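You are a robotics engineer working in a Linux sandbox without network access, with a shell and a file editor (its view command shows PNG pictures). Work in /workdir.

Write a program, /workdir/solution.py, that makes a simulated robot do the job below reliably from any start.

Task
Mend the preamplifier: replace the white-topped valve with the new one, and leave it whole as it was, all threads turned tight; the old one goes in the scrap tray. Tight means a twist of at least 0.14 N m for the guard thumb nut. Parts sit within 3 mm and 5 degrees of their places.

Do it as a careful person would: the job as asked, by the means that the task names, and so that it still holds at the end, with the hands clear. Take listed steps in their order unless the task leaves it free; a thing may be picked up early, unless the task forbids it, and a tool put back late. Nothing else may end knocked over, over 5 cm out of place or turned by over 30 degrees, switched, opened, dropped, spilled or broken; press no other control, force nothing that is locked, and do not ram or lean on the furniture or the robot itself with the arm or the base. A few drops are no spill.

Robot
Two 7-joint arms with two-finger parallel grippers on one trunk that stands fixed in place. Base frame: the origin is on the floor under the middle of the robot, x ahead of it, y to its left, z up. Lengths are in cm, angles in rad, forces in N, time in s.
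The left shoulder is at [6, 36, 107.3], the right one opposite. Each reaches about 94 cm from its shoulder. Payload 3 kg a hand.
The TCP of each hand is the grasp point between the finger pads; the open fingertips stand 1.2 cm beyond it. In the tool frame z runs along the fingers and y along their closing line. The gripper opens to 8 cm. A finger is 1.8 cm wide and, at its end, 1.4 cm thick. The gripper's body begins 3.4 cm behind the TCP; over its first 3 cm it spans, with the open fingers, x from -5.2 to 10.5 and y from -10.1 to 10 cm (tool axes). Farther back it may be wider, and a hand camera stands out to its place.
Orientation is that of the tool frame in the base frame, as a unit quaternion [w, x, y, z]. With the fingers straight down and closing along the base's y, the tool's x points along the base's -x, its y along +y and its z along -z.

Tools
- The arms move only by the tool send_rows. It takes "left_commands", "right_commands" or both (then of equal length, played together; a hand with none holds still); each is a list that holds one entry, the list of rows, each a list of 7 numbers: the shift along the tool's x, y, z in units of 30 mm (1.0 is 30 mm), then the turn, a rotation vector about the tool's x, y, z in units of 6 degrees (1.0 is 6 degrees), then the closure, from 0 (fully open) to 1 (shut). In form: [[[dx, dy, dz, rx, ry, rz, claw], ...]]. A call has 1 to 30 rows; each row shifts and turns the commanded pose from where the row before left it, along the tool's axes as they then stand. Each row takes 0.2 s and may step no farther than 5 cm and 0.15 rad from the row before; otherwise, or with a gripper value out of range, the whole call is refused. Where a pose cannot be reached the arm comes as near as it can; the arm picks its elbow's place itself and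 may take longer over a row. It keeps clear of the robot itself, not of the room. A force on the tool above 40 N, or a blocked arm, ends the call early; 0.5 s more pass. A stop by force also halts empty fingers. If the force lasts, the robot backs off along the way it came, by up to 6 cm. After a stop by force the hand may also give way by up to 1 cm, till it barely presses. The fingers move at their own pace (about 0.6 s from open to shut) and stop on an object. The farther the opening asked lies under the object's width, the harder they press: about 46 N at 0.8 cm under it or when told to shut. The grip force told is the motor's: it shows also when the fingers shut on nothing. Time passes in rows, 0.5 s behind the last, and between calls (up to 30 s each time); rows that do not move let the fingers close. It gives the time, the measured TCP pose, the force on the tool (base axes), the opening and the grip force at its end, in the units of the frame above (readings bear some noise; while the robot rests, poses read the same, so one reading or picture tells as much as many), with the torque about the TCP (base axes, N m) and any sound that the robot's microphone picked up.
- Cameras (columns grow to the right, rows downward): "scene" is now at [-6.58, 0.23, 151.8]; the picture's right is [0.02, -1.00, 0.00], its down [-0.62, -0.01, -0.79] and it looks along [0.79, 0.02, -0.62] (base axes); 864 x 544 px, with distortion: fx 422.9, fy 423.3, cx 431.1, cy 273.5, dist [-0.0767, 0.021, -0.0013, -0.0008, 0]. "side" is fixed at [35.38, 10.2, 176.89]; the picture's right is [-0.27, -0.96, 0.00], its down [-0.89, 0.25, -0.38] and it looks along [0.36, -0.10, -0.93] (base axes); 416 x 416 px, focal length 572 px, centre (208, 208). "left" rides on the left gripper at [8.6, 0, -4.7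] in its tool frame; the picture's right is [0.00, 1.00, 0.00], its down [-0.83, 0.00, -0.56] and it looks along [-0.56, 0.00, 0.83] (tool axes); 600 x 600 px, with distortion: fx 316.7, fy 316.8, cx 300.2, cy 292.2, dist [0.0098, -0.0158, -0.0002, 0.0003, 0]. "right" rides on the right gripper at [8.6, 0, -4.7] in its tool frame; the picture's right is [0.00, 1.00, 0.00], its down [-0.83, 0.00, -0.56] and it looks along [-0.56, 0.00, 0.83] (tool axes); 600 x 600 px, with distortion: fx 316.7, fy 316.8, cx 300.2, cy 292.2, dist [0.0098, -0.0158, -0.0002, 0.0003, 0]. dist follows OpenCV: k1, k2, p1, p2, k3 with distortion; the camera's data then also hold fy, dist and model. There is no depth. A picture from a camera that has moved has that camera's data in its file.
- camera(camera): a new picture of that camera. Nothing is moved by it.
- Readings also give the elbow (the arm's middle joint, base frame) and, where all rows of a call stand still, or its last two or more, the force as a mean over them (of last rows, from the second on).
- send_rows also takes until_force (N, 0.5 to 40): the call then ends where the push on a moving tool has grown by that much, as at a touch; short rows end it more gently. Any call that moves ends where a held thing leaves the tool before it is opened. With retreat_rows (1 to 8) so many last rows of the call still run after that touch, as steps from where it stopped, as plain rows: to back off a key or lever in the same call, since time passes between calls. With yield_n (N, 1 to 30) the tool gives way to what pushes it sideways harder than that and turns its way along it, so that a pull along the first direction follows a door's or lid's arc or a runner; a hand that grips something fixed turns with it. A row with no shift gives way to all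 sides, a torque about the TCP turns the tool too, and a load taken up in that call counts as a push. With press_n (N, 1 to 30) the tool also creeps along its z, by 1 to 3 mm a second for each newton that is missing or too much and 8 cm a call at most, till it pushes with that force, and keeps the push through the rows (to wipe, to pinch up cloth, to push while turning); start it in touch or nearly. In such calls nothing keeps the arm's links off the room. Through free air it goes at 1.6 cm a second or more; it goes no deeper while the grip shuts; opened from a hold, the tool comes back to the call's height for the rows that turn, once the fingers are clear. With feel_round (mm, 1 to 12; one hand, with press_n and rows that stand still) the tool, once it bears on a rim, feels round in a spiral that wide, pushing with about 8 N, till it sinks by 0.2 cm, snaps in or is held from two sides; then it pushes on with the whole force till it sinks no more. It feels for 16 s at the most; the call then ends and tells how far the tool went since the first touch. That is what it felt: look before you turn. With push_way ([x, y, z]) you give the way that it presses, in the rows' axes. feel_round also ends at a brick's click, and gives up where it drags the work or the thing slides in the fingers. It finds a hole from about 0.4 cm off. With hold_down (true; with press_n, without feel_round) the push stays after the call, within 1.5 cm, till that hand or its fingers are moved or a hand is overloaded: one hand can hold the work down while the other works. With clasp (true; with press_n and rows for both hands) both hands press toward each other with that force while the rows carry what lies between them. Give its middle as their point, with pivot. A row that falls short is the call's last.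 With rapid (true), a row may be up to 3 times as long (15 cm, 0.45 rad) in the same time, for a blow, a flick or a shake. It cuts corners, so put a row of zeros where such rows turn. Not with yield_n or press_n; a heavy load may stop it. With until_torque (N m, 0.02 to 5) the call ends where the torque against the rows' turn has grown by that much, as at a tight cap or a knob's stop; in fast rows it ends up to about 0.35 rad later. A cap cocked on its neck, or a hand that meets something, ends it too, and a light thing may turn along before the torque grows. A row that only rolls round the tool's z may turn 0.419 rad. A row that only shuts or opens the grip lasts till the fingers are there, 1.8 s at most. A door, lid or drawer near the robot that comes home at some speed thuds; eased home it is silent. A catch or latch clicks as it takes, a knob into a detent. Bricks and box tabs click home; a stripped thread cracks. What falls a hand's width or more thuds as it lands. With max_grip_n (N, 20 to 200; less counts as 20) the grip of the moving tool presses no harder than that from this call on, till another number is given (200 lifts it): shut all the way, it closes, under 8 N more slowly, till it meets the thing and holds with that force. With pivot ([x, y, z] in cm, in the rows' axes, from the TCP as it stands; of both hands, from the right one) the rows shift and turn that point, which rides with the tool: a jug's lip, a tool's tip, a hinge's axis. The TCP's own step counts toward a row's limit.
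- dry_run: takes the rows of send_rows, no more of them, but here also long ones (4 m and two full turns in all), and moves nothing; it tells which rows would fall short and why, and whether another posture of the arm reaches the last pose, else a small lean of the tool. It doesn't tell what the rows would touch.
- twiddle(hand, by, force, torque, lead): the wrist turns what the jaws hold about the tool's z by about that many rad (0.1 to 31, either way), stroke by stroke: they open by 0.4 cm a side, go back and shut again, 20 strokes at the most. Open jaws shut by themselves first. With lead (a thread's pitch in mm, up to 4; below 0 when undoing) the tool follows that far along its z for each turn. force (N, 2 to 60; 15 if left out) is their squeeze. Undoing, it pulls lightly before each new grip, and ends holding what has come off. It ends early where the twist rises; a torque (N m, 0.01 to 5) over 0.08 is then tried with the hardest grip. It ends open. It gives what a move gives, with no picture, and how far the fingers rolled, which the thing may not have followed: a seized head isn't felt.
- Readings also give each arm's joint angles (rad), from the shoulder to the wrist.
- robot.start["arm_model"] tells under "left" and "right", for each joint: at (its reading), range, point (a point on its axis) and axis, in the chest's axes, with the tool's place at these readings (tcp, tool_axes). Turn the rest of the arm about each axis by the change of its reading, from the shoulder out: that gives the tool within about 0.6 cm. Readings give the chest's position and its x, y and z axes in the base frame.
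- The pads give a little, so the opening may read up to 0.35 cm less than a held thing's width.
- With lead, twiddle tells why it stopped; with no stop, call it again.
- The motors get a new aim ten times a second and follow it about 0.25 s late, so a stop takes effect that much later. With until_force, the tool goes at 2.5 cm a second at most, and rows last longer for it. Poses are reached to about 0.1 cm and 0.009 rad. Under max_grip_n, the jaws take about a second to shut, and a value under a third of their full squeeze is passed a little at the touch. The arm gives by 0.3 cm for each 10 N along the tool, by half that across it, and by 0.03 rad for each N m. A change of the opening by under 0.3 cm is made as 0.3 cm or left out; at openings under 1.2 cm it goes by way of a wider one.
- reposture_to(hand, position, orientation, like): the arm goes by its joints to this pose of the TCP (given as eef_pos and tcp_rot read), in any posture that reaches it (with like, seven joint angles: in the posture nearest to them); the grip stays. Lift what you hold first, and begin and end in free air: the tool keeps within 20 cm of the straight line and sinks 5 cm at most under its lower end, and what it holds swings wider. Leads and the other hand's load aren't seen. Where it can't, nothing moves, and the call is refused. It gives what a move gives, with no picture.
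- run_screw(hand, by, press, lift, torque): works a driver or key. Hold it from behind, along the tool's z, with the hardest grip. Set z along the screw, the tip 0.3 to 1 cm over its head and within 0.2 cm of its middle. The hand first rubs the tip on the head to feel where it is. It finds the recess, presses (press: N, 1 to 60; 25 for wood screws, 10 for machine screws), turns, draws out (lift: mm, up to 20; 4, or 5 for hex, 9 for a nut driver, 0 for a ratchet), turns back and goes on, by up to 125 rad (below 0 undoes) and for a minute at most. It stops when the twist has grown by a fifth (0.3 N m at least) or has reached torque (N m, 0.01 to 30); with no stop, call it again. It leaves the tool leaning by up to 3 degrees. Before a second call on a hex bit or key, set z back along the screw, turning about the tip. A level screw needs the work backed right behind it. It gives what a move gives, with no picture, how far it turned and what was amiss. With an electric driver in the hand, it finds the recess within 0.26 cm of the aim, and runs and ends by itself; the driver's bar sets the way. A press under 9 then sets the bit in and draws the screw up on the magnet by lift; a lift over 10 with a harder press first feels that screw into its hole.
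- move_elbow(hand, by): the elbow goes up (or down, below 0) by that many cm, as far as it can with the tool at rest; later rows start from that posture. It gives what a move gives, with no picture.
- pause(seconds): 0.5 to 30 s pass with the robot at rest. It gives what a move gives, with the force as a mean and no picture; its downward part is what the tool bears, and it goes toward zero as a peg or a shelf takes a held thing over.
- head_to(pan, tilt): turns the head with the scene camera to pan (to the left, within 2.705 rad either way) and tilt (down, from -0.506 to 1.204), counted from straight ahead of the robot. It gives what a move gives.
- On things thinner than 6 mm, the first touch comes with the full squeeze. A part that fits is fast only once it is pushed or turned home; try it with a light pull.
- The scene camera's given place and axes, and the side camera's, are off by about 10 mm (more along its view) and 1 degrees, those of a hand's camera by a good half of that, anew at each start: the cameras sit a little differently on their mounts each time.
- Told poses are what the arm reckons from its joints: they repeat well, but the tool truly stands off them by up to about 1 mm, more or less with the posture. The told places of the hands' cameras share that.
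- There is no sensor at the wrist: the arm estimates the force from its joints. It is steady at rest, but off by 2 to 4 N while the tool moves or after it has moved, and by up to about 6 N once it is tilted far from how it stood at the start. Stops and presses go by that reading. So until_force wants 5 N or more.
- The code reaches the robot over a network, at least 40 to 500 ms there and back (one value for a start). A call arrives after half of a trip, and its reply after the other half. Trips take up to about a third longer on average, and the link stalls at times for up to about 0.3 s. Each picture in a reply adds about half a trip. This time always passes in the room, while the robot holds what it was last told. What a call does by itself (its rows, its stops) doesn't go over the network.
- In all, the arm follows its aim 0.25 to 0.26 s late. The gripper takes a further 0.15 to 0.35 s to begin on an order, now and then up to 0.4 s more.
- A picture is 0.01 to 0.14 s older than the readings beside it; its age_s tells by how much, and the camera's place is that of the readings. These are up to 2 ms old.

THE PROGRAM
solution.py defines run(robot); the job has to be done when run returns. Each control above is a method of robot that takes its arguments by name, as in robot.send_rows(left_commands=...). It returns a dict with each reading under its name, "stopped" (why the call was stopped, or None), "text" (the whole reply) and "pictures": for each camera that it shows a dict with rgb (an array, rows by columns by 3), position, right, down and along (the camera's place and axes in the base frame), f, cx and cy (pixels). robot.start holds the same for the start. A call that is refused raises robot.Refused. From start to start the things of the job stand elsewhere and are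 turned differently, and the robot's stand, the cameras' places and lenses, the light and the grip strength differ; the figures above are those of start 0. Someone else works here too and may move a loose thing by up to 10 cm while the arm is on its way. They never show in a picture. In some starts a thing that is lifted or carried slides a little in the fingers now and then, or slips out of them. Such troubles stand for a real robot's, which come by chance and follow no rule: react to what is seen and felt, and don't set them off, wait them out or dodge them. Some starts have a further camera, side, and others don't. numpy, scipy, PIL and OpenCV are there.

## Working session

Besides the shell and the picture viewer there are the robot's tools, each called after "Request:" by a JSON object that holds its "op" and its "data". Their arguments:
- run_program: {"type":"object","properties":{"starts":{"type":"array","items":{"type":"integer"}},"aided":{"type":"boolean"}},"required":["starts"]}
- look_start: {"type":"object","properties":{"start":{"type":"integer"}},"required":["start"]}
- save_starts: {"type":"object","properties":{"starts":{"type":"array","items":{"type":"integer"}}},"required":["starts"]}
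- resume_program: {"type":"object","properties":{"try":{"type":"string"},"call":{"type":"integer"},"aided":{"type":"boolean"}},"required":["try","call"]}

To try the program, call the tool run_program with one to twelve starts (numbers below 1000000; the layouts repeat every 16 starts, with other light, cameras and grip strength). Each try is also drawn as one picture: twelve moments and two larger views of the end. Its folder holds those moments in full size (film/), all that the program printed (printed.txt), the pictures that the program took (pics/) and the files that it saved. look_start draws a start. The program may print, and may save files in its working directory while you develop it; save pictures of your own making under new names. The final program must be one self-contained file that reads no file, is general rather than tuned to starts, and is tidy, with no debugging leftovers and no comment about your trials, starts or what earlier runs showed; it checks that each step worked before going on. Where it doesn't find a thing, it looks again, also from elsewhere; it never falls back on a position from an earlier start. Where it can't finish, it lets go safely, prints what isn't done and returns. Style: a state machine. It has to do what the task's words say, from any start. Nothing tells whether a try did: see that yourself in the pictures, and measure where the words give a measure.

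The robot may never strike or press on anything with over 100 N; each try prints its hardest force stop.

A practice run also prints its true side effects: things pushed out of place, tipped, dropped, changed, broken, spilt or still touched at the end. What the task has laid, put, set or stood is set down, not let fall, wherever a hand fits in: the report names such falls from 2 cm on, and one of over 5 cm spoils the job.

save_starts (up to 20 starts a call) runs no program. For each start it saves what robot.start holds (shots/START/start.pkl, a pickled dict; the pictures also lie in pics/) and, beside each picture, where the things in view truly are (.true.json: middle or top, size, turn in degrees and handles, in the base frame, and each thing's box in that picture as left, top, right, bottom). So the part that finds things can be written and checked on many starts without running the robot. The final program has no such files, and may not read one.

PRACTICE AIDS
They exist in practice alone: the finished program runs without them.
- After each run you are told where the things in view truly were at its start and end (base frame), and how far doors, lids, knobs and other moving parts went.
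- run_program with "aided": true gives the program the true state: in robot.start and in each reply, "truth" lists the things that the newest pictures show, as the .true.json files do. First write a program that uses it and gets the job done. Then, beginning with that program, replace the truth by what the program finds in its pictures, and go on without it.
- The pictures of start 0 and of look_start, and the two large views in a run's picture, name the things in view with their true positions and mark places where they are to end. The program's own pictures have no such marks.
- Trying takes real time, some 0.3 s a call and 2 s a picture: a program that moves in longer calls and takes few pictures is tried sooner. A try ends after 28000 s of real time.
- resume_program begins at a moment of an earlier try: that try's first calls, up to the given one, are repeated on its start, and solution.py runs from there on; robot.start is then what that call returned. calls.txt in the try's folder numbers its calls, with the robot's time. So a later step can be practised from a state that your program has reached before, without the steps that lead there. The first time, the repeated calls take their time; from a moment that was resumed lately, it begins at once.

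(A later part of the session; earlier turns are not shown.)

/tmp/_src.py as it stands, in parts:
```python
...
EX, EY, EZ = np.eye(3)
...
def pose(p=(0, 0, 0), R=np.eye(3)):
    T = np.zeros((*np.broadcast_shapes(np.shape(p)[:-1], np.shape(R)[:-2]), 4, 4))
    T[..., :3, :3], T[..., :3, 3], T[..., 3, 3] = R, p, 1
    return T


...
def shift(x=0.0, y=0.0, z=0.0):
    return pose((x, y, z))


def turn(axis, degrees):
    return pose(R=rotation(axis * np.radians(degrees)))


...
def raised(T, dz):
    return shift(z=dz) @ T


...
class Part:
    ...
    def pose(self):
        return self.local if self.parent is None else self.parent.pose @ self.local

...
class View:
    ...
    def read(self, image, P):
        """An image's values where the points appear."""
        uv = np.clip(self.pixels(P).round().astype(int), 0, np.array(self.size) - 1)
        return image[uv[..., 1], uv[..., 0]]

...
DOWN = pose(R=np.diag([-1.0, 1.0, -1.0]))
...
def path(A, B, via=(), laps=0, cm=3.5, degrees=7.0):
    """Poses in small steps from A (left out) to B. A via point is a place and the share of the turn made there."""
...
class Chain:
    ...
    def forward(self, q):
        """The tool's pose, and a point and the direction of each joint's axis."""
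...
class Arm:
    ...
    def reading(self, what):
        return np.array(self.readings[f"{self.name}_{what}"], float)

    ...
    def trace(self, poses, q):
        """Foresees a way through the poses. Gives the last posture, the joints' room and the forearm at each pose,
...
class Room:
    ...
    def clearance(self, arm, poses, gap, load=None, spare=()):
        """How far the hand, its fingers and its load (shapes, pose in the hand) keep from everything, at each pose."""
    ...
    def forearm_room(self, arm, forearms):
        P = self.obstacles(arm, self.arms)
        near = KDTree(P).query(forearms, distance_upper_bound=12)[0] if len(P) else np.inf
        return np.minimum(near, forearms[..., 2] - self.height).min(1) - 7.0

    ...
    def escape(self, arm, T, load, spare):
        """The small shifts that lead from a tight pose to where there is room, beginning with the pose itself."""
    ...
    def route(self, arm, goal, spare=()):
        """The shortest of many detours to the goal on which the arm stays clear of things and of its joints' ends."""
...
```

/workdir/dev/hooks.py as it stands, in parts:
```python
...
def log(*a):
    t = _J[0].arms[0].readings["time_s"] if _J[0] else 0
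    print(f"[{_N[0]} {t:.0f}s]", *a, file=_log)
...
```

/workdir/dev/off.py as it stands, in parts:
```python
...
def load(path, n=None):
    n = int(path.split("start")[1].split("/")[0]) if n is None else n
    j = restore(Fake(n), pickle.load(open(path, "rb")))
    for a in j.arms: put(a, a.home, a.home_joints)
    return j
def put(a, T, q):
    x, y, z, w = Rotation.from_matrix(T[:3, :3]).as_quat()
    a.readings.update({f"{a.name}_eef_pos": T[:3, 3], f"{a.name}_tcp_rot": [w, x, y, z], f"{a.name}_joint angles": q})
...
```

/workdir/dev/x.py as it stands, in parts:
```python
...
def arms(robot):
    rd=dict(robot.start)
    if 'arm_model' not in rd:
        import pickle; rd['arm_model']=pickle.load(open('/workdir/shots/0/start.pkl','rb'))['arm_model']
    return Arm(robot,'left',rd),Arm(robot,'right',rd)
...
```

```bash
cd /workdir && export OMP_NUM_THREADS=1; grep -h "PRED" runs/028_*/log.txt | cut -c1-150 | head -20; cat > /tmp/t.py <<'E'
exec(open("/workdir/dev/off.py").read())
import re
for d in sorted(glob.glob("/workdir/runs/028_*")):
    n=int(d.split("start")[1]); j=load(sorted(glob.glob(d+"/state_*"))[-1]); worst=[]
    for l in open(d+"/log.txt"):
        m=re.match(r"\[(\d+) \d+s\]     ([lr]) .* q=\[(.*?)\]",l)
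        if m:
            a=j.arms[m[2]=="r"]; q=np.array(m[3].split(),float); P=a.chain.forward(q[None])[1][0]
            worst.append((round(a.side*P[3,1]-a.elbow_room,1),int(m[1]),m[2],P[3].round().tolist()))
            if n==41 and int(m[1]) in (84,86,88,90,95,96,102,104,106): print(m[1],q,P[3],P[5])
    print(n, "wall", j.room.corners[1,1].round(1)+7.6, sorted(worst)[-1], "lowest elbow", min(w[3][2] for w in worst))
E
python /tmp/t.py
```

```text
32 wall 65.8 (np.float64(-3.0), 48, 'l', [31.0, 48.0, 124.0]) lowest elbow 118.0
33 wall 79.8 (np.float64(-5.7), 55, 'l', [23.0, 59.0, 123.0]) lowest elbow 123.0
34 wall 65.8 (np.float64(-0.8), 62, 'l', [29.0, 50.0, 126.0]) lowest elbow 117.0
35 wall 76.0 (np.float64(-0.8), 153, 'r', [4.0, -44.0, 139.0]) lowest elbow 105.0
36 wall 66.0 (np.float64(-0.3), 46, 'l', [32.0, 51.0, 121.0]) lowest elbow 118.0
37 wall 69.8 (np.float64(0.1), 67, 'l', [22.0, 55.0, 129.0]) lowest elbow 119.0
38 wall 69.8 (np.float64(-8.2), 80, 'r', [0.0, -37.0, 139.0]) lowest elbow 125.0
39 wall 69.89999999999999 (np.float64(-0.3), 47, 'l', [22.0, 55.0, 129.0]) lowest elbow 119.0
40 wall 75.0 (np.float64(-1.1), 289, 'r', [9.0, -44.0, 139.0]) lowest elbow 118.0
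84 [-0.27 -0.01  0.52  2.34  0.    0.64  0.25] [ 13.67 -33.86 138.98] [ 46.16 -25.67 118.49]
86 [-0.35 -0.47  0.29  2.24  0.13  1.35 -0.12] [ -0.03 -31.27 139.06] [ 39.08 -34.82 138.89]
88 [ 0.35  0.7  -0.39  1.96  2.1   1.53  0.56] [ 31.67  29.98 126.57] [58.21 35.93 98.22]
90 [ 0.94 -0.01 -0.69  2.33 -0.01  0.65  0.26] [ 13.8   34.24 138.97] [ 46.41  25.76 118.78]
95 [ 1.95 -0.43 -1.84  2.21  1.32  0.67  0.45] [ 19.    47.17 135.11] [ 51.69  36.12 116.34]
96 [ 1.91  0.08 -1.66  2.33  0.12  0.65  0.17] [ 13.14  31.6  138.86] [ 46.18  24.82 118.72]
102 [ 2.42 -0.67 -2.32  2.01  1.66  0.96  0.52] [ 28.03  47.35 128.59] [ 57.74  36.17 105.45]
104 [ 2.49 -0.85 -2.4   1.92  1.61  0.95  0.43] [ 31.44  48.42 123.59] [59.22 36.54 98.48]
106 [ 2.52 -0.83 -2.44  1.92  1.63  0.98  0.43] [ 31.51  47.74 123.98] [59.21 36.68 98.41]
41 wall 62.2 (np.float64(0.9), 108, 'l', [31.0, 49.0, 125.0]) lowest elbow 123.0
42 wall 69.89999999999999 (np.float64(-7.2), 1, 'r', [-0.0, -38.0, 139.0]) lowest elbow 119.0
43 wall 75.89999999999999 (np.float64(-0.6), 63, 'l', [19.0, 61.0, 124.0]) lowest elbow 123.0
```

```bash
cd /workdir && export OMP_NUM_THREADS=1; cat >> dev/off.py <<'E'
def logged(run, call):
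    """job at the last state dump up to a call, arms as the log has them"""
    import re
    d = glob.glob(f"/workdir/runs/{run}*")[0]
    f = max((f for f in glob.glob(d + "/state_*") + glob.glob(d + "/view_*") if int(f[-8:-4]) <= call), key=lambda f: (int(f[-8:-4]), "state" in f)); j = load(f)
    for l in open(d + "/log.txt"):
        m = re.match(r"\[(\d+) \d+s\]     ([lr]) .* p=\[(.*?)\].* gap=(\S+) q=\[(.*?)\]", l)
        if m and int(m[1]) <= call:
            a = j.arms[m[2] == "r"]; q = np.array(m[5].split(), float); T = a.chain.forward(q[None])[0][0]; T[:3, 3] = np.array(m[3].split(), float)
            put(a, T, q); a.readings[f"{a.name}_finger_gap"] = float(m[4])
    return j
E
cat > /tmp/t.py <<'E'
exec(open("/workdir/dev/off.py").read())
for run,c in (("028_start42",113),("028_start41",105)):
    j=logged(run,c); a=j.arms[0]; q=a.reading("joint angles"); ld=j.room.load(a); ld=ld and (ld.kind.shapes,ld.local)
    print(run,q,a.chain.low,a.chain.high, "clear",j.room.clearance(a,a.pose[None],a.gap,ld).T, "fore", j.room.forearm_room(a,a.trace([a.pose],q)[2]), a.trace([a.pose],q)[1], a.elbow_room)
    es=j.room.escape(a,a.pose,ld,()); print(len(es), es[-1][:3,3], j.room.clearance(a,np.array(es),a.gap,ld).T[-1])
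    print(j.room.route(a,a.home) is not None)
    up=np.concatenate(path(a.pose,raised(a.pose,12))); print(a.trace(up,q)[1:4:2], j.room.forearm_room(a,a.trace(up,q)[2]), j.room.clearance(a,up,a.gap,ld))
j=logged("028_start33",8); a=j.arms[0]; print(a.pose[:3,3], j.room.corners, j.amp.pose[:3,3])
T=pose(j.amp.pose[:3, 3] + (-9, 27, 29)) @ turn(EY, -10) @ DOWN
print(j.room.clearance(a,np.array([T@shift(y=-2.5),T@shift(y=2.5)]),a.gap), a.elbow_room)
E
python /tmp/t.py
```

```text
028_start42 [ 0.64  0.88 -0.59  1.63  2.58 -0.39  1.63] [-2.86 -1.73 -2.86  0.56 -2.86 -0.58 -3.65] [2.86 1.73 2.86 3.04 2.86 3.12 2.08] clear [[5.09 2.32]] fore [3.87] [0.19] 55.26473696154517
1 [69.04 40.72 85.85] [5.09 2.32]
False
(array([0.14, 0.09, 0.04, 0.  , 0.  ]), []) [17.31 20.57 23.86 27.17 27.18] [[6. 6. 6. 6. 6.]
 [6. 6. 6. 6. 6.]]
028_start41 [ 2.49 -0.85 -2.4   1.92  1.61  0.95  0.43] [-2.86 -1.73 -2.86  0.56 -2.86 -0.58 -3.65] [2.86 1.73 2.86 3.04 2.86 3.12 2.08] clear [[2.1  6.   2.84]] fore [11.73] [-1.] 47.647741061669954
2 [70.37 18.96 91.28] [2.75 6.   3.64]
False
(array([0.  , 0.  , 0.01, 0.01, 0.01]), [0]) [14.56 17.36 20.14 22.88 22.88] [[2.12 2.22 2.75 4.62 4.62]
 [6.   6.   6.   6.   6.  ]
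 [6.   6.   6.   6.   6.  ]]
[ 48.08  36.01 118.34] [[ 57.68 -23.49]
 [ 99.26  54.43]] [65.51 20.21 79.25]
[[ 4.42 -0.58]
 [ 6.    3.07]] 47.428075937708016
```

```bash
cd /workdir && wc -l src/*.py && cat src/00_head.py src/10_geometry.py src/15_parts.py
```

```text
   14 src/00_head.py
  208 src/10_geometry.py
  128 src/15_parts.py
  256 src/20_vision.py
  215 src/30_arm.py
  180 src/40_room.py
  442 src/50_skills.py
  482 src/60_job.py
 1925 total
import itertools
from collections import Counter
from contextlib import suppress
from enum import Enum
from typing import NamedTuple

import cv2
import numpy as np
from scipy.ndimage import binary_opening
from scipy.sparse import coo_matrix
from scipy.sparse.csgraph import connected_components
from scipy.spatial import KDTree
from scipy.spatial.transform import Rotation

# ---------------------------------------------------------------- geometry (cm; poses are 4 x 4)

EX, EY, EZ = np.eye(3)


def unit(v):
    return v / np.maximum(np.linalg.norm(v, axis=-1, keepdims=True), 1e-12)


def pose(p=(0, 0, 0), R=np.eye(3)):
    T = np.zeros((*np.broadcast_shapes(np.shape(p)[:-1], np.shape(R)[:-2]), 4, 4))
    T[..., :3, :3], T[..., :3, 3], T[..., 3, 3] = R, p, 1
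    return T


def rotation(v):
    """The matrices for rotation vectors."""
    return Rotation.from_rotvec(np.reshape(v, (-1, 3))).as_matrix().reshape(*np.shape(v), 3)


def frame(p, x, y, z):
    """The pose with these axes, squared up."""
    u, _, v = np.linalg.svd(np.array([x, y, z], float).T)
    return pose(p, u @ v)


def shift(x=0.0, y=0.0, z=0.0):
    return pose((x, y, z))


def turn(axis, degrees):
    return pose(R=rotation(axis * np.radians(degrees)))


def twist(v):
    """The pose for six numbers: a shift and a rotation vector."""
    return pose(v[..., :3], rotation(v[..., 3:]))


def rotvec(R):
    return Rotation.from_matrix(R[:3, :3]).as_rotvec()


def inv(T):
    return pose(-T[:3, :3].T @ T[:3, 3], T[:3, :3].T)


def carry(T, P):
    return np.asarray(P, float) @ T[:3, :3].T + T[:3, 3]


def heading(v):
    return float(np.degrees(np.arctan2(v[1], v[0])))


def wrap(degrees):
    return (degrees + 180.0) % 360.0 - 180.0


def between(a, b):
    """The angle between two directions, in degrees."""
    return float(np.degrees(np.arccos(np.clip(unit(a) @ unit(b), -1, 1))))


def apart(A, B):
    """How far two poses differ: (cm, degrees)."""
    D = inv(A) @ B
    return float(np.linalg.norm(D[:3, 3])), float(np.degrees(np.linalg.norm(rotvec(D))))


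def raised(T, dz):
    return shift(z=dz) @ T


def lattice(xs, ys, zs):
    return np.array(list(itertools.product(xs, ys, zs)), float)


def stroke(a, b, step):
    """Points and tangents along a straight edge."""
    a, b = np.asarray(a, float), np.asarray(b, float)
    n = max(2, int(np.linalg.norm(b - a) / step))
    return a + np.outer((np.arange(n) + 0.5) / n, b - a), np.tile(unit(b - a), (n, 1))


def circle(centre, r, step):
    """Points and tangents round a circle about z."""
    t = np.linspace(0, 2 * np.pi, max(12, int(2 * np.pi * r / step)), endpoint=False)
    return (np.asarray(centre, float) + r * np.stack([np.cos(t), np.sin(t), 0 * t], 1),
            np.stack([-np.sin(t), np.cos(t), 0 * t], 1))


class Box:
    """A block between two corners. Its edges count as outline unless it is plain."""

    def __init__(self, lo, hi, plain=False):
        self.lo, self.hi = np.minimum(lo, hi).astype(float), np.maximum(lo, hi).astype(float)
        self.plain = plain

    def outline(self, eye, step):
        edges, ends = [], (self.lo, self.hi)
        for k in range(0 if self.plain else 3):
            i, j = (k + 1) % 3, (k + 2) % 3
            for si, sj in itertools.product((0, 1), repeat=2):
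                if (eye[i] - ends[si][i]) * (si - 0.5) > 0 or (eye[j] - ends[sj][j]) * (sj - 0.5) > 0:
                    a, b = self.lo.copy(), self.hi.copy()
                    a[i] = b[i] = ends[si][i]
                    a[j] = b[j] = ends[sj][j]
                    edges.append(stroke(a, b, step))
        return edges

    def hides(self, eye, P):
        d = P - eye
        d = np.where(np.abs(d) < 1e-9, 1e-9, d)
        t0, t1 = (self.lo + 0.03 - eye) / d, (self.hi - 0.03 - eye) / d
        return np.maximum(np.minimum(t0, t1).max(-1), 0) < np.minimum(np.maximum(t0, t1).min(-1), 1)

    def distance(self, P):
        q = np.maximum(self.lo - P, P - self.hi)
        return np.linalg.norm(np.maximum(q, 0), axis=-1) + np.minimum(q.max(-1), 0)

    def skin(self, step):
        ticks = [np.linspace(a, b, 2 + int((b - a) / step)) for a, b in zip(self.lo, self.hi)]
        P = np.stack(np.meshgrid(*ticks), -1).reshape(-1, 3)
        return P[self.distance(P) > -1e-6]


class Round:
    """An upright cylinder or cone from z0 to z1; `rims` tells which of its two rims show as edges."""

    def __init__(self, r, z0, z1, x=0.0, y=0.0, r1=None, rims=(True, True), plain=False):
        self.r0, self.r1, self.z0, self.z1 = r, r if r1 is None else r1, z0, z1
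        self.xy, self.rims, self.plain = np.array([x, y], float), rims, plain

    def outline(self, eye, step):
        if self.plain:
            return []
        ends = ((self.r0, self.z0), (self.r1, self.z1))
        edges = [circle((*self.xy, z), r, step) for (r, z), shown in zip(ends, self.rims) if shown]
        off = eye[:2] - self.xy
        at_eye = self.r0 + (self.r1 - self.r0) * (eye[2] - self.z0) / (self.z1 - self.z0)
        if abs(at_eye) < np.linalg.norm(off):
            for side in (-1, 1):
                t = np.arctan2(off[1], off[0]) + side * np.arccos(at_eye / np.linalg.norm(off))
                way = np.array([np.cos(t), np.sin(t)])
                edges.append(stroke(*[(*(self.xy + r * way), z) for r, z in ends], step))
        return edges

    def hides(self, eye, P):
        d, off = P - eye, eye[:2] - self.xy
        a, b = np.maximum((d[..., :2] ** 2).sum(-1), 1e-9), d[..., :2] @ off
        disc = b * b - a * (off @ off - (min(self.r0, self.r1) - 0.03) ** 2)
        root = np.sqrt(np.maximum(disc, 0))
        dz = np.where(np.abs(d[..., 2]) < 1e-9, 1e-9, d[..., 2])
        t0, t1 = (self.z0 + 0.02 - eye[2]) / dz, (self.z1 - 0.02 - eye[2]) / dz
        enter = np.maximum(np.maximum((-b - root) / a, np.minimum(t0, t1)), 0)
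        return (disc > 0) & (enter < np.minimum(np.minimum((-b + root) / a, np.maximum(t0, t1)), 1))

    def distance(self, P):
        q = np.stack([np.linalg.norm(P[..., :2] - self.xy, axis=-1) - max(self.r0, self.r1),
                      np.maximum(self.z0 - P[..., 2], P[..., 2] - self.z1)], -1)
        return np.linalg.norm(np.maximum(q, 0), axis=-1) + np.minimum(q.max(-1), 0)

    def skin(self, step):
        ups = np.linspace(0, 1, 2 + int((self.z1 - self.z0) / step))
        return np.vstack([circle((*self.xy, self.z0 + u * (self.z1 - self.z0)),
                                 self.r0 + u * (self.r1 - self.r0), step)[0] for u in ups])


class Hole:
    """The mouth of a hole in a face that looks up (+1) or down (-1); it is outline only."""

    def __init__(self, r, z, x=0.0, y=0.0, facing=1):
        self.r, self.centre, self.facing = r, np.array([x, y, z], float), facing

    def outline(self, eye, step):
        seen = self.facing * unit(eye - self.centre)[2] > 0.2
        return [circle(self.centre, self.r, step / 3)] if seen else []


def solids(shapes):
    return [s for s in shapes if not isinstance(s, Hole)]


def skin(shapes, step):
    return np.vstack([s.skin(step) for s in solids(shapes)])


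def hidden(bodies, eye, P):
    """Which points the bodies, given as (shapes, pose), hide from the eye."""
    gone = np.zeros(P.shape[:-1], bool)
    for shapes, T in bodies:
        local_eye, local = carry(inv(T), eye), carry(inv(T), P)
        for s in solids(shapes):
            gone |= s.hides(local_eye, local)
    return gone


def distance(bodies, P):
    """How far each point is from the nearest of the bodies."""
    least = np.full(P.shape[:-1], 99.0)
    for shapes, T in bodies:
        local = carry(inv(T), P)
        for s in solids(shapes):
            least = np.minimum(least, s.distance(local))
    return least


# ---------------------------------------------------------------- the parts


class Kind:
    """One sort of part: its shapes, points inside it by their tint, and how it can rest on the bench."""

    def __init__(self, shapes, tints, rests=(np.eye(4),), yaws=(0,)):
        self.shapes, self.tints, self.rests, self.yaws = shapes, tints, rests, yaws
        self.skin = skin(shapes, 0.7)
        self.middle = np.vstack(list(tints.values())).mean(0)
        self.round = len(yaws) == 1

    def nearest_likeness(self, T, before):
        """The turn about its own axis that leaves a part at T looking the same and brings it nearest to `before`."""
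        period = 1 if self.round else self.yaws.stop if self.yaws.start == 0 else 360
        if before is None or period == 360:
            return np.eye(4)
        return turn(EZ, period * round(heading((inv(T) @ before)[:3, 0]) / period))

    def border(self, T):
        """Points on the bench just outside the part's footprint."""
        P = carry(T, self.skin)
        hull = cv2.convexHull(P[:, :2].astype(np.float32))[:, 0]
        rim = np.vstack([np.linspace(a, b, 12) for a, b in zip(hull, np.roll(hull, -1, 0))])
        run = np.cumsum(np.linalg.norm(np.diff(rim, axis=0, prepend=rim[:1]), axis=1))
        rim = rim[np.searchsorted(run, np.linspace(0, run[-1], 20, endpoint=False))]
        out = unit(np.roll(rim, -1, 0) - np.roll(rim, 1, 0))[:, ::-1] * (1, -1)
        return np.column_stack([rim + 1.1 * out, np.full(len(rim), P[:, 2].min())])


STUD_Y, STUD_TOP, SOCKET_TOP, CHASSIS_TOP = 5.6, 15.5, 6.05, 4.45
AMP = Kind(
    [Box((-3.82, -7.95, 0), (7.19, 7.95, CHASSIS_TOP)), Box((4.17, -3.94, CHASSIS_TOP), (6.88, 3.94, 8.41)),
     Box((-4.9, -6.45, 1.55), (-3.82, -1.7, 3.15), plain=True), Round(1.66, CHASSIS_TOP, SOCKET_TOP),
     *[s for y in (-STUD_Y, STUD_Y) for s in (Round(0.5, CHASSIS_TOP, 13.4, y=y, rims=(False, True)),
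                                              Round(0.24, 13.4, STUD_TOP - 0.1, y=y, rims=(False, False)))]],
    {"pale": np.vstack([lattice([-3], [-0.5, 1.5, 3.5, 7], [3]), lattice([-3, 0, 3], [-7.2, 7.2], [3.8])]),
     "grey": lattice([5.5], [-3, 0, 3], [7.5])},
    yaws=range(-30, 31, 6))
NUT = Kind(
    [Round(0.65, 0, 0.39, plain=True), Round(1.05, 0.39, 1.51), Hole(0.25, 1.51)],
    {"brass": lattice([-0.55, 0.55], [-0.55, 0.55], [0.6, 1.1])})
PLATE = Kind(
    [Box((-2.18, -6.8, 0), (2.18, 6.8, 0.98)), Hole(1.19, 0.98), Hole(0.33, 0.98, y=-STUD_Y), Hole(0.33, 0.98, y=STUD_Y)],
    {"dark": lattice([-1.5, 1.5], [-6, -3, 0, 3, 6], [0.5])},
    yaws=range(0, 180, 10))
SHIELD = Kind(
    [Round(1.92, 0, 8.55), Round(1.8, 8.55, 8.65, plain=True), Hole(1.03, 8.65)],
    {"grey": circle((0, 0, 8.65), 1.4, 0.7)[0], "dim": lattice([-0.25, 0.25], [-0.25, 0.25], [8.65])})
LYING = shift(z=1.55) @ turn(EY, 92.4) @ shift(z=-4.1)
VALVE = Kind(
    [Round(0.38, 0, 1.4, rims=(False, False)), Round(0.92, 0.4, 1.4, rims=(False, False)), Round(1.53, 1.4, 3.38),
     *[Round(r0, z0, z1, r1=r1, rims=(False, False)) for (r0, z0), (r1, z1)
       in itertools.pairwise([(1.39, 3.38), (1.39, 7.0), (1.2, 7.6), (0.8, 7.98), (0.29, 8.17)])]],
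    {"black": lattice([-0.7, 0.7], [-0.7, 0.7], [1.9, 2.8]), "grey": lattice([-0.4, 0.4], [-0.4, 0.4], [1, 4.2, 5.6, 7])},
    rests=(LYING,), yaws=range(0, 360, 15))
HOLDER = Kind(
    [Box((-2.5, -2.5, 0), (2.5, 2.5, 2.0)), Hole(1.04, 2.0)],
    {"shade": lattice([-0.3, 0.3], [-0.3, 0.3], [2]), "wood": circle((0, 0, 2), 1.85, 0.9)[0]},
    yaws=range(0, 90, 15))
IN_HOLDER = shift(z=0.6)
FULL_HOLDER = Kind(
    HOLDER.shapes,
    {"grey": lattice([-0.5, 0.5], [-0.5, 0.5], [4.5, 6, 7.5])},
    yaws=HOLDER.yaws)
TRAY_INSIDE = np.array([5.7, 3.2, 0.4])
TRAY = Kind(
    [Box((-6.17, -3.6, 0), (6.17, 3.6, 2.2))],
    {"red": lattice([-5.2, -2, 2, 5.2], [-2.7, 0, 2.7], [1.2])},
    yaws=range(0, 180, 12))


class Part:
    """A thing of the job. It rides on its parent (another part or a hand) or stands on the bench by itself."""

    def __init__(self, name, kind, parent=None, local=None):
        self.name, self.kind, self.parent, self.local = name, kind, parent, local
        self.seat, self.lost, self.dropped = local, parent is None, False

    @property
    def base(self):
        """The lowest of the parts that it rides on, or itself."""
        return self.parent.base if isinstance(self.parent, Part) else self

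    @property
    def placed(self):
        """Whether it has been seen anywhere yet."""
        return self.base.local is not None

    @property
    def known(self):
        return not self.base.lost

    @property
    def pose(self):
        return self.local if self.parent is None else self.parent.pose @ self.local

    @pose.setter
    def pose(self, T):
        self.local = T if self.parent is None else inv(self.parent.pose) @ T

    @property
    def body(self):
        return self.kind.shapes, self.pose

    @property
    def middle(self):
        return carry(self.pose, self.kind.middle)

    def attach(self, parent, T=None):
        T = self.pose if T is None else T
        self.parent, self.lost, self.dropped = parent, False, False
        self.pose = T


def finger_shapes(gap, grow=0.0):
    """The fingers, in the tool frame."""
    return [Box((-0.92 - grow, s * (gap / 2 - grow), z0), (0.92 + grow, s * (gap / 2 + thick + grow), z1 + grow))
            for s in (-1, 1) for z0, z1, thick in ((-0.8, 1.2, 1.5), (-1.8, -0.8, 2.1), (-3.4, -1.8, 2.65))]


PALM = [Box((-2.6, -10.2, -6.0), (2.6, 10.2, -3.4))]
HAND = [*PALM, Box((-3.2, -10.3, -10.5), (3.2, 10.3, -6.0)), Box((-5.4, -1.8, -10.0), (-2.0, 1.8, -5.6)),
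        Box((6.8, -1.6, -7.0), (10.6, 1.6, -3.2)), Box((3.0, -1.0, -12.0), (9.0, 1.0, -6.5)),
        Round(4.6, -14.0, -10.0), Round(5.6, -26.0, -14.0)]
HAND_SKIN = skin(HAND, 2.0)
```

```bash
cd /workdir && cat src/30_arm.py src/40_room.py
```

```text
# ---------------------------------------------------------------- the arms

DOWN = pose(R=np.diag([-1.0, 1.0, -1.0]))
MOUNT = frame((8.6, 0, -4.7), (0, 1, 0), (-0.83, 0, -0.56), (-0.56, 0, 0.83))
TOUCH = 6.0


class Trouble(Exception):
    """A step did not work out."""


def swing(A, B):
    """The turn from A to B, split into a tilt of the tool's axis and a spin about it."""
    a, b = A[:3, 2], B[..., :3, 2]
    tilt = unit(np.cross(a, b)) * np.arccos(np.clip(b @ a, -1, 1))[..., None]
    tipped = rotation(tilt) @ A[:3, :3]
    return tilt, np.arctan2(*[(B[..., :3, 0] * tipped[..., k]).sum(-1) for k in (1, 0)])


def path(A, B, via=(), laps=0, cm=3.5, degrees=7.0):
    """Poses in small steps from A (left out) to B. A via point is a place and the share of the turn made there."""
    tilt, spin = swing(A, B)
    spin += 2 * np.pi * laps
    angle, legs = np.degrees(np.hypot(np.linalg.norm(tilt), spin)), []
    for (p, s), (q, t) in itertools.pairwise([(A[:3, 3], 0), *via, (B[:3, 3], 1)]):
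        n = int(max(1, np.ceil(np.linalg.norm(q - p) / cm), np.ceil((t - s) * angle / degrees)))
        u = np.r_[np.arange(1, n + 1) / n, 1][:, None]
        share = s + (t - s) * u
        legs.append(pose(p + (q - p) * u, rotation(share * tilt) @ A[:3, :3] @ rotation(share * spin * EZ)))
    return legs


class Chain:
    """The kinematics of one arm, from the robot's own model of it; it works on many postures at once."""

    def __init__(self, model, chest):
        self.rest = np.array(model["at"])
        self.low, self.high = np.array(model["range"]).T
        self.points, self.axes = carry(chest, model["point"]), unit(np.array(model["axis"]) @ chest[:3, :3].T)
        self.tool = chest @ frame(model["tcp"], *model["tool_axes"])
        bent = np.tile(self.rest, (100, 1))
        bent[:, 3] = np.linspace(self.low[3], self.high[3], 100)
        self.low[3] = bent[np.linalg.norm(self.forward(bent)[1][:, 5] - self.points[0], axis=1).argmax(), 3] + 0.1

    def spin_range(self, q):
        """How far the last joint lets the tool spin about its axis from a posture, either way."""
        return np.sort((np.array([self.low[6], self.high[6]]) - q[6]) * np.sign(self.axes[6] @ self.tool[:3, 2]))

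    def forward(self, q):
        """The tool's pose, and a point and the direction of each joint's axis."""
        turns, R, t = rotation(self.axes * (q - self.rest)[..., None]), np.eye(3), 0.0
        points, axes = np.empty((*q.shape, 3)), np.empty((*q.shape, 3))
        for k in range(7):
            points[:, k], axes[:, k] = R @ self.points[k] + t, R @ self.axes[k]
            R = R @ turns[:, k]
            t = points[:, k] - R @ self.points[k]
        return pose(t, R) @ self.tool, points, axes

    @staticmethod
    def jacobian(T, points, axes):
        return np.concatenate([np.cross(axes, T[:, None, :3, 3] - points) / 30, axes], 2)

    def step(self, q, goals):
        """The postures near q at the goals, their room (rad) to the joints' ends, and points from elbow to wrist."""
        for _ in range(4):
            T, points, axes = self.forward(q)
            miss = np.hstack([(goals[:, :3, 3] - T[:, :3, 3]) / 30, np.cross(T[:, :3, :3], goals[:, :3, :3], axis=1).sum(2) / 2])
            if np.abs(miss).max() < 2e-3:
                break
            J = self.jacobian(T, points, axes)
            change = (J @ np.linalg.solve(J.swapaxes(1, 2) @ J + 1e-4 * np.eye(6), miss[..., None]))[..., 0]
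            q = np.clip(q + change / np.maximum(1, np.abs(change).max(1, keepdims=True) / 0.6), self.low, self.high)
        room = np.where(np.abs(miss).max(1) < 0.01, np.minimum(q - self.low, self.high - q).min(1), -1.0)
        return q, room, np.linspace(points[:, 3], points[:, 5], 4, axis=1)

    def elbow_up(self, q):
        """The postures with the tool where it is and the elbow as high as it goes."""
        goals = self.forward(q)[0]
        for _ in range(8):
            T, points, axes = self.forward(q)
            idle = np.linalg.svd(self.jacobian(T, points, axes))[0][..., -1]
            rise = (idle[:, :3] * np.cross(axes[:, :3], points[:, 3:4] - points[:, :3])[..., 2]).sum(1, keepdims=True)
            q = self.step(q + idle * np.clip(rise / 8, -0.4, 0.4), goals)[0]
        return q


class Arm:
    """One arm with its hand and camera."""

    def __init__(self, robot, name, readings):
        self.robot, self.name, self.readings, self.camera = robot, name, readings, Camera()
        self.chain = Chain(readings["arm_model"][name], frame(readings["chest position"], *readings["chest axes"]))
        self.shoulder, self.side = self.chain.points[0], 1 if name == "left" else -1
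        self.elbow_room = abs(self.shoulder[1]) + 9
        self.home = pose(self.shoulder + (42, 0, 11)) @ DOWN
        self.home_joints = self.trace(path(self.chain.tool, self.home)[0], self.chain.rest)[0]
        self.claw = 0.0 if self.gap > 7.8 else 1.0

    def reading(self, what):
        return np.array(self.readings[f"{self.name}_{what}"], float)

    @property
    def pose(self):
        w, x, y, z = self.reading("tcp_rot")
        return pose(self.reading("eef_pos"), Rotation.from_quat([x, y, z, w]).as_matrix())

    @property
    def gap(self):
        return float(self.reading("finger_gap"))

    @property
    def body(self):
        return HAND + finger_shapes(self.gap), self.pose

    def trace(self, poses, q):
        """Foresees a way through the poses. Gives the last posture, the joints' room and the forearm at each pose,
        and the rows before which the elbow must be raised to keep it from swinging out too far."""
        q, rooms, forearms, halts = q[None], [], [], []
        for k, T in enumerate(poses):
            ahead = self.chain.step(q, T[None])
            if self.side * ahead[2][0, 0, 1] > self.elbow_room:
                ahead = self.chain.step(self.chain.elbow_up(q), T[None])
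                halts.append(k)
            q, room, forearm = ahead
            rooms.append(room[0] if self.side * forearm[0, 0, 1] < self.elbow_room else -1.0)
            forearms.append(forearm[0])
        return q[0], np.array(rooms), np.array(forearms), halts

    def reach(self, goals, lift):
        """For each goal the joints' room there and `lift` above it, coming from home, and the forearm there."""
        above = raised(goals, lift)
        tilt, spin = swing(self.home, goals)
        least = self.chain.spin_range(self.home_joints).mean() - np.pi
        spin = (spin - least) % (2 * np.pi) + least
        q = np.tile(self.home_joints, (len(goals), 1))
        for u in np.arange(1, 9) / 8:
            q, room, forearm = self.chain.step(q, pose(self.home[:3, 3] * (1 - u) + above[:, :3, 3] * u,
                                                 rotation(u * tilt) @ self.home[:3, :3] @ rotation(u * spin[:, None] * EZ)))
        out = self.side * forearm[:, 0, 1] > self.elbow_room - 2
        if out.any():
            q[out] = self.chain.elbow_up(q[out])
        q, below, forearm = self.chain.step(q, goals)
        below[self.side * forearm[:, 0, 1] > self.elbow_room - 1] = -1.0
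        return np.minimum(room, below), forearm

    def call(self, tool, **arguments):
        reply = getattr(self.robot, tool)(**arguments)
        self.readings.update(reply)
        return reply

    def picture(self):
        return View(self.call("camera", camera=self.name)["pictures"][self.name], self.camera, self.pose, self.gap)

    def play(self, poses, **options):
        """One row for each pose, from where the hand is. Tells why it stopped early, or None."""
        steps = [inv(A) @ B for A, B in itertools.pairwise([self.pose, *poses])]
        rows = [[*(S[:3, 3] / 3).tolist(), *(np.degrees(rotvec(S)) / 6).tolist(), self.claw] for S in steps]
        for first in range(0, len(rows), 30):
            stopped = self.call("send_rows", **{f"{self.name}_commands": [rows[first:first + 30]]}, **options)["stopped"]
            if stopped:
                return stopped
        return None

    def follow(self, poses):
        """Goes through the poses in free air."""
        while len(poses):
            halts = self.trace(poses[:30], self.reading("joint angles"))[3]
            if 0 in halts:
                self.call("move_elbow", hand=self.name, by=25)
                halts = self.trace(poses[:30], self.reading("joint angles"))[3]
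            count = min(halts, default=30)
            stopped = self.play(poses[:count]) if count else "its elbow has no room"
            if stopped:
                raise Trouble(f"the {self.name} arm was stopped: {stopped}")
            poses = poses[count:]

    def move(self, goal, cm=2.0):
        """A short straight move through free air."""
        stopped = self.play(path(self.pose, goal, cm=cm)[0])
        if stopped:
            raise Trouble(f"the {self.name} arm was stopped: {stopped}")

    def settle(self, goal, within=0.12):
        """A straight move, repeated for what is left of it sideways."""
        for _ in range(3):
            miss = goal[:3, 3] - self.pose[:3, 3]
            if np.linalg.norm(miss * (1, 1, 0.4)) < within and apart(self.pose, goal)[1] < 0.9:
                break
            self.move(goal)

    def feel(self, goal, cm=0.2):
        """A slow straight move that ends at a touch. Tells whether it was stopped."""
        return bool(self.play(path(self.pose, goal, cm=cm, degrees=2)[0], until_force=TOUCH))

    def creep(self, goal, cm=0.5):
        """A slow straight move that must not meet anything."""
        for _ in range(5):
            before = self.pose
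            if not self.feel(goal, cm) or apart(self.pose, goal)[0] < 0.15:
                return
            if apart(before, self.pose)[0] < 0.15:
                break
            cm = 0.2
        raise Trouble(f"the {self.name} hand met something on its way")

    def twiddle(self, **arguments):
        reply = self.call("twiddle", hand=self.name, **arguments)
        self.claw = 1.0 if self.reading("grip_force") > 5 else 1 - self.gap / 8.0
        return reply

    def jaws(self, gap):
        self.claw = float(np.clip(1 - gap / 8.0, 0, 1))
        self.play([self.pose])


# ---------------------------------------------------------------- the bench and the free air above it

ROOMY = 2.2


def thin_out(P, size):
    """One point for each occupied cell, and how many fell in it."""
    _, cell, counts = np.unique(np.floor(P / size).astype(int) @ (1, 2000, 4000000), return_inverse=True, return_counts=True)
    return np.column_stack([np.bincount(cell, P[:, k]) for k in range(3)]) / counts[:, None], counts


def without_specks(P, link=2.0, least=25):
    """The points that belong to a cluster of some size."""
    pairs = KDTree(P).query_pairs(link, output_type="ndarray")
    cluster = connected_components(coo_matrix((np.ones(len(pairs)), pairs.T), (len(P),) * 2), directed=False)[1]
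    return P[np.bincount(cluster)[cluster] >= least]


def extent(values):
    """Where values that lie densely begin and end; short dense runs don't count."""
    cell = (np.floor(values) - np.floor(values.min())).astype(int)
    counts = np.bincount(cell)
    dense = np.flatnonzero(binary_opening(counts > 0.45 * np.percentile(counts, 80), np.ones(7)))
    if not len(dense):
        raise Trouble("the bench is not in sight")
    return [np.median(values[cell == k]) for k in dense[[0, -1]]]


def gaps(groups, poses, P):
    """For each pose, the least distance from the points to each group of shapes there (6 at the most)."""
    least = np.full((len(groups), len(poses)), 6.0)
    bounds = [(Q.min(0) - 3, Q.max(0) + 3) for Q in (carry(T, skin(shapes, 9)) for shapes, T in groups)]
    P = P.astype(np.float32)
    for first in range(0, len(poses) if len(P) else 0, 40):
        T = poses[first:first + 40].astype(np.float32)
        near = P[((P > T[:, :3, 3].min(0) - 30) & (P < T[:, :3, 3].max(0) + 30)).all(1)]
        local = (near - T[:, None, :3, 3]) @ T[:, :3, :3]
        for row, body, (lo, hi) in zip(least, groups, bounds):
            which, point = np.nonzero(((local > lo) & (local < hi)).all(2))
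            np.minimum.at(row, first + which, distance([body], local[which, point]))
    return least


class Room:
    """What stands where: the bench, the job's parts, and everything else as a cloud of points."""

    def __init__(self, arms, parts):
        self.arms, self.parts = arms, parts
        self.height, self.corners, self.wood, self.clutter = 0.0, None, np.zeros((0, 3)), np.zeros((0, 3))

    def load(self, arm):
        return next((part for part in self.parts if part.parent is arm), None)

    def bodies(self, but=()):
        """The parts that are known to stand somewhere."""
        return [part.body for part in self.parts if part.known and part.parent not in self.arms and part not in but]

    def chart(self, pairs, views, height=None):
        """Learns the bench and what stands on it from stereo pairs; the views weed out points in thin air."""
        P, counts = thin_out(np.vstack([stereo(*pair) for pair in pairs]), 1.0)
        P = P[(counts > 2) & (P[:, 2] > 45) & (P[:, 2] < 130)]
        if len(P) < 500:
            raise Trouble("the bench is not in sight")
        if height is None:
            levels = np.arange(45, 115, 0.25)
            height = levels[np.argmax([(np.abs(P[:, 2] - z) < 0.6).sum() for z in levels])]
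        flat = thin_out(P[np.abs(P[:, 2] - height) < 1.0] * (1, 1, 0), 1.0)[0] + height * EZ
        front = extent(flat[:, 0])[0]
        right, left = extent(flat[flat[:, 0] < front + 14, 1])
        self.height, self.corners = height, np.array([(front, right), (np.percentile(flat[:, 0], 99), left)])
        self.wood = flat[self.inset(flat) > 0]
        for arm in self.arms:
            arm.elbow_room = max(abs(arm.shoulder[1]) + 9, (arm.side * self.corners[:, 1]).max() - 7)
        P = P[P[:, 2] > height + 1.6]
        P = P[distance(self.bodies(), P) > 2.0]
        for view in views:
            view.sort_colours(self.wood, self.bodies())
            bare = cv2.erode(view.tints["wood"], np.ones((7, 7), np.uint8))
            P = P[~(view.shows(P) & (view.read(bare, P) > 0.8))]
        self.clutter = without_specks(P) if len(P) else P

    def inset(self, P):
        """How far inside the bench's edges the points lie."""
        return np.minimum(P[..., :2] - self.corners[0], self.corners[1] - P[..., :2]).min(-1)

    def places(self, step, margin=0.0):
        return lattice(*[np.arange(lo + margin, hi - margin, step) for lo, hi in self.corners.T], [self.height])

    def ledges(self, but):
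        """Places on the flat tops of the parts."""
        tops = [carry(T, lattice(*[np.arange(lo + 0.25, hi, 0.5) for lo, hi in zip(s.lo[:2], s.hi)], [s.hi[2]]))
                for shapes, T in self.bodies(but) for s in shapes if isinstance(s, Box) and T[2, 2] > 0.9]
        return np.vstack([np.zeros((0, 3)), *tops])

    def obstacles(self, arm, spare=()):
        skins = [carry(part.pose, part.kind.skin) for part in self.parts
                 if part.placed and part.parent is not arm and part not in spare]
        hands = [carry(other.pose, np.vstack([HAND_SKIN, skin(finger_shapes(other.gap), 1.0)]))
                 for other in self.arms if other is not arm and other not in spare]
        return np.vstack([self.clutter, *skins, *hands])

    def clearance(self, arm, poses, gap, load=None, spare=()):
        """How far the hand, its fingers and its load (shapes, pose in the hand) keep from everything, at each pose."""
        groups = [(HAND, np.eye(4)), (finger_shapes(gap), np.eye(4))] + ([load] if load else [])
        least = gaps(groups, poses, self.obstacles(arm, spare))
        for row, (shapes, T) in zip(least, groups):
            P = poses[:, :3, :3] @ carry(T, skin(shapes, 3)).T + poses[:, :3, 3:]
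            row[:] = np.minimum(row, np.minimum(P[:, 2] - self.height, arm.elbow_room + 12 - arm.side * P[:, 1]).min(1))
        return least

    def forearm_room(self, arm, forearms):
        P = self.obstacles(arm, self.arms)
        near = KDTree(P).query(forearms, distance_upper_bound=12)[0] if len(P) else np.inf
        return np.minimum(near, forearms[..., 2] - self.height).min(1) - 7.0

    def ease(self, arm, poses, gap, lift, spare=(), joint_room=0.45):
        """Rates poses that the hand comes down to from `lift` above: up to 3 where all is roomy, -inf where it can't."""
        poses, rating = np.array(poses), np.full(len(poses), -np.inf)
        near = np.flatnonzero(np.linalg.norm(poses[:, :3, 3] - 21 * poses[:, :3, 2] - arm.shoulder, axis=1) < 81)
        free = np.full((2, len(near)), 6.0)
        for up in np.linspace(0, lift, 3 if lift else 1):
            free = np.minimum(free, self.clearance(arm, raised(poses[near], up), gap, spare=spare))
            good = (free[0] > 0.4) & (free[1] > 0.05)
            near, free = near[good], free[:, good]
        if len(near):
            room, forearms = arm.reach(poses[near], lift)
            merit = 1.5 * np.minimum(free[0] / 2.5, 1) + 0.5 * np.minimum(free[1], 1) + np.minimum(room / joint_room, 1)
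            rating[near] = np.where((room > 0.13) & (self.forearm_room(arm, forearms) > 0.5), merit, -np.inf)
        return rating

    def escape(self, arm, T, load, spare):
        """The small shifts that lead from a tight pose to where there is room, beginning with the pose itself."""
        steps, poses = unit(lattice((0, -1, 1), (0, -1, 1), (0, 1))), [T]
        for _ in range(9):
            trials = pose(steps) @ poses[-1]
            free = np.minimum(self.clearance(arm, trials, arm.gap, load, spare), ROOMY + 0.3)
            best = (free.min(0) + 0.3 * free.sum(0) + 0.1 * steps[:, 2]).argmax()
            if free[:, 0].min() > ROOMY or best == 0:
                break
            poses.append(trials[best])
        return poses

    def route(self, arm, goal, spare=()):
        """The shortest of many detours to the goal on which the arm stays clear of things and of its joints' ends."""
        load, q = self.load(arm), arm.reading("joint angles")
        load = load and (load.kind.shapes, load.local)
        if self.clearance(arm, goal[None], arm.gap, load, spare).min() < -0.2:
            return None
        (*out, start), (*back_in, goal) = (self.escape(arm, T, load, spare) for T in (arm.pose, goal))
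        ends = self.clearance(arm, np.array([start, goal]), arm.gap, load, spare)
        a, b, spin = start[:3, 3], goal[:3, 3], swing(start, goal)[1]
        least, most = arm.chain.spin_range(q)
        laps = [n for n in (-1, 0, 1) if least - 1.2 < spin + 2 * np.pi * n < most + 1.2]
        detours = [[]]
        for up, back in itertools.product((0, 3, 7, 12, 18, 26), (0, 5, 12, 22)):
            high = [np.r_[p[:2] + back * unit(arm.shoulder[:2] - p[:2]), min(max(a[2], b[2]) + up, 126)] for p in (a, b)]
            detours += [[(high[0], 0), (high[1], 1)], [(high[0], 0), (high[0], 1), (high[1], 1)],
                        [(high[0], 0), (high[1], 0), (high[1], 1)], [((high[0] + high[1]) / 2, 0.5)]]
            if back:
                detours.append([(a + 4 * EZ, 0), (high[0], 0), (high[1], 1), (b + 4 * EZ, 1)])
        ways = sorted((path(start, goal, via, n) for via in detours for n in laps), key=lambda legs: sum(map(len, legs)))
        rooms = {}
        for wanted in (ROOMY, 1.0):
            for k, legs in enumerate(ways):
                poses = np.concatenate(legs)
                if k not in rooms:
                    rooms[k] = self.clearance(arm, poses, arm.gap, load, spare)
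                needed = np.full(rooms[k].shape, wanted)
                for end, part in zip(ends.T, (slice(len(legs[0])), slice(-len(legs[-1]), None))):
                    needed[:, part] = np.minimum(needed[:, part], end[:, None] - 0.25)
                if (rooms[k] >= needed).all():
                    poses = [*out[1:], start, *poses, *back_in[::-1]][0 if out else 1:]
                    _, room, forearms, _ = arm.trace(poses, q)
                    least = np.where(np.arange(len(room)) < 8, np.clip(room[0] - 0.02, 0, 0.07), 0.07)
                    if (room >= least).all() and self.forearm_room(arm, forearms).min() > 0:
                        return poses
                    rooms[k][:] = -np.inf
        return None
```

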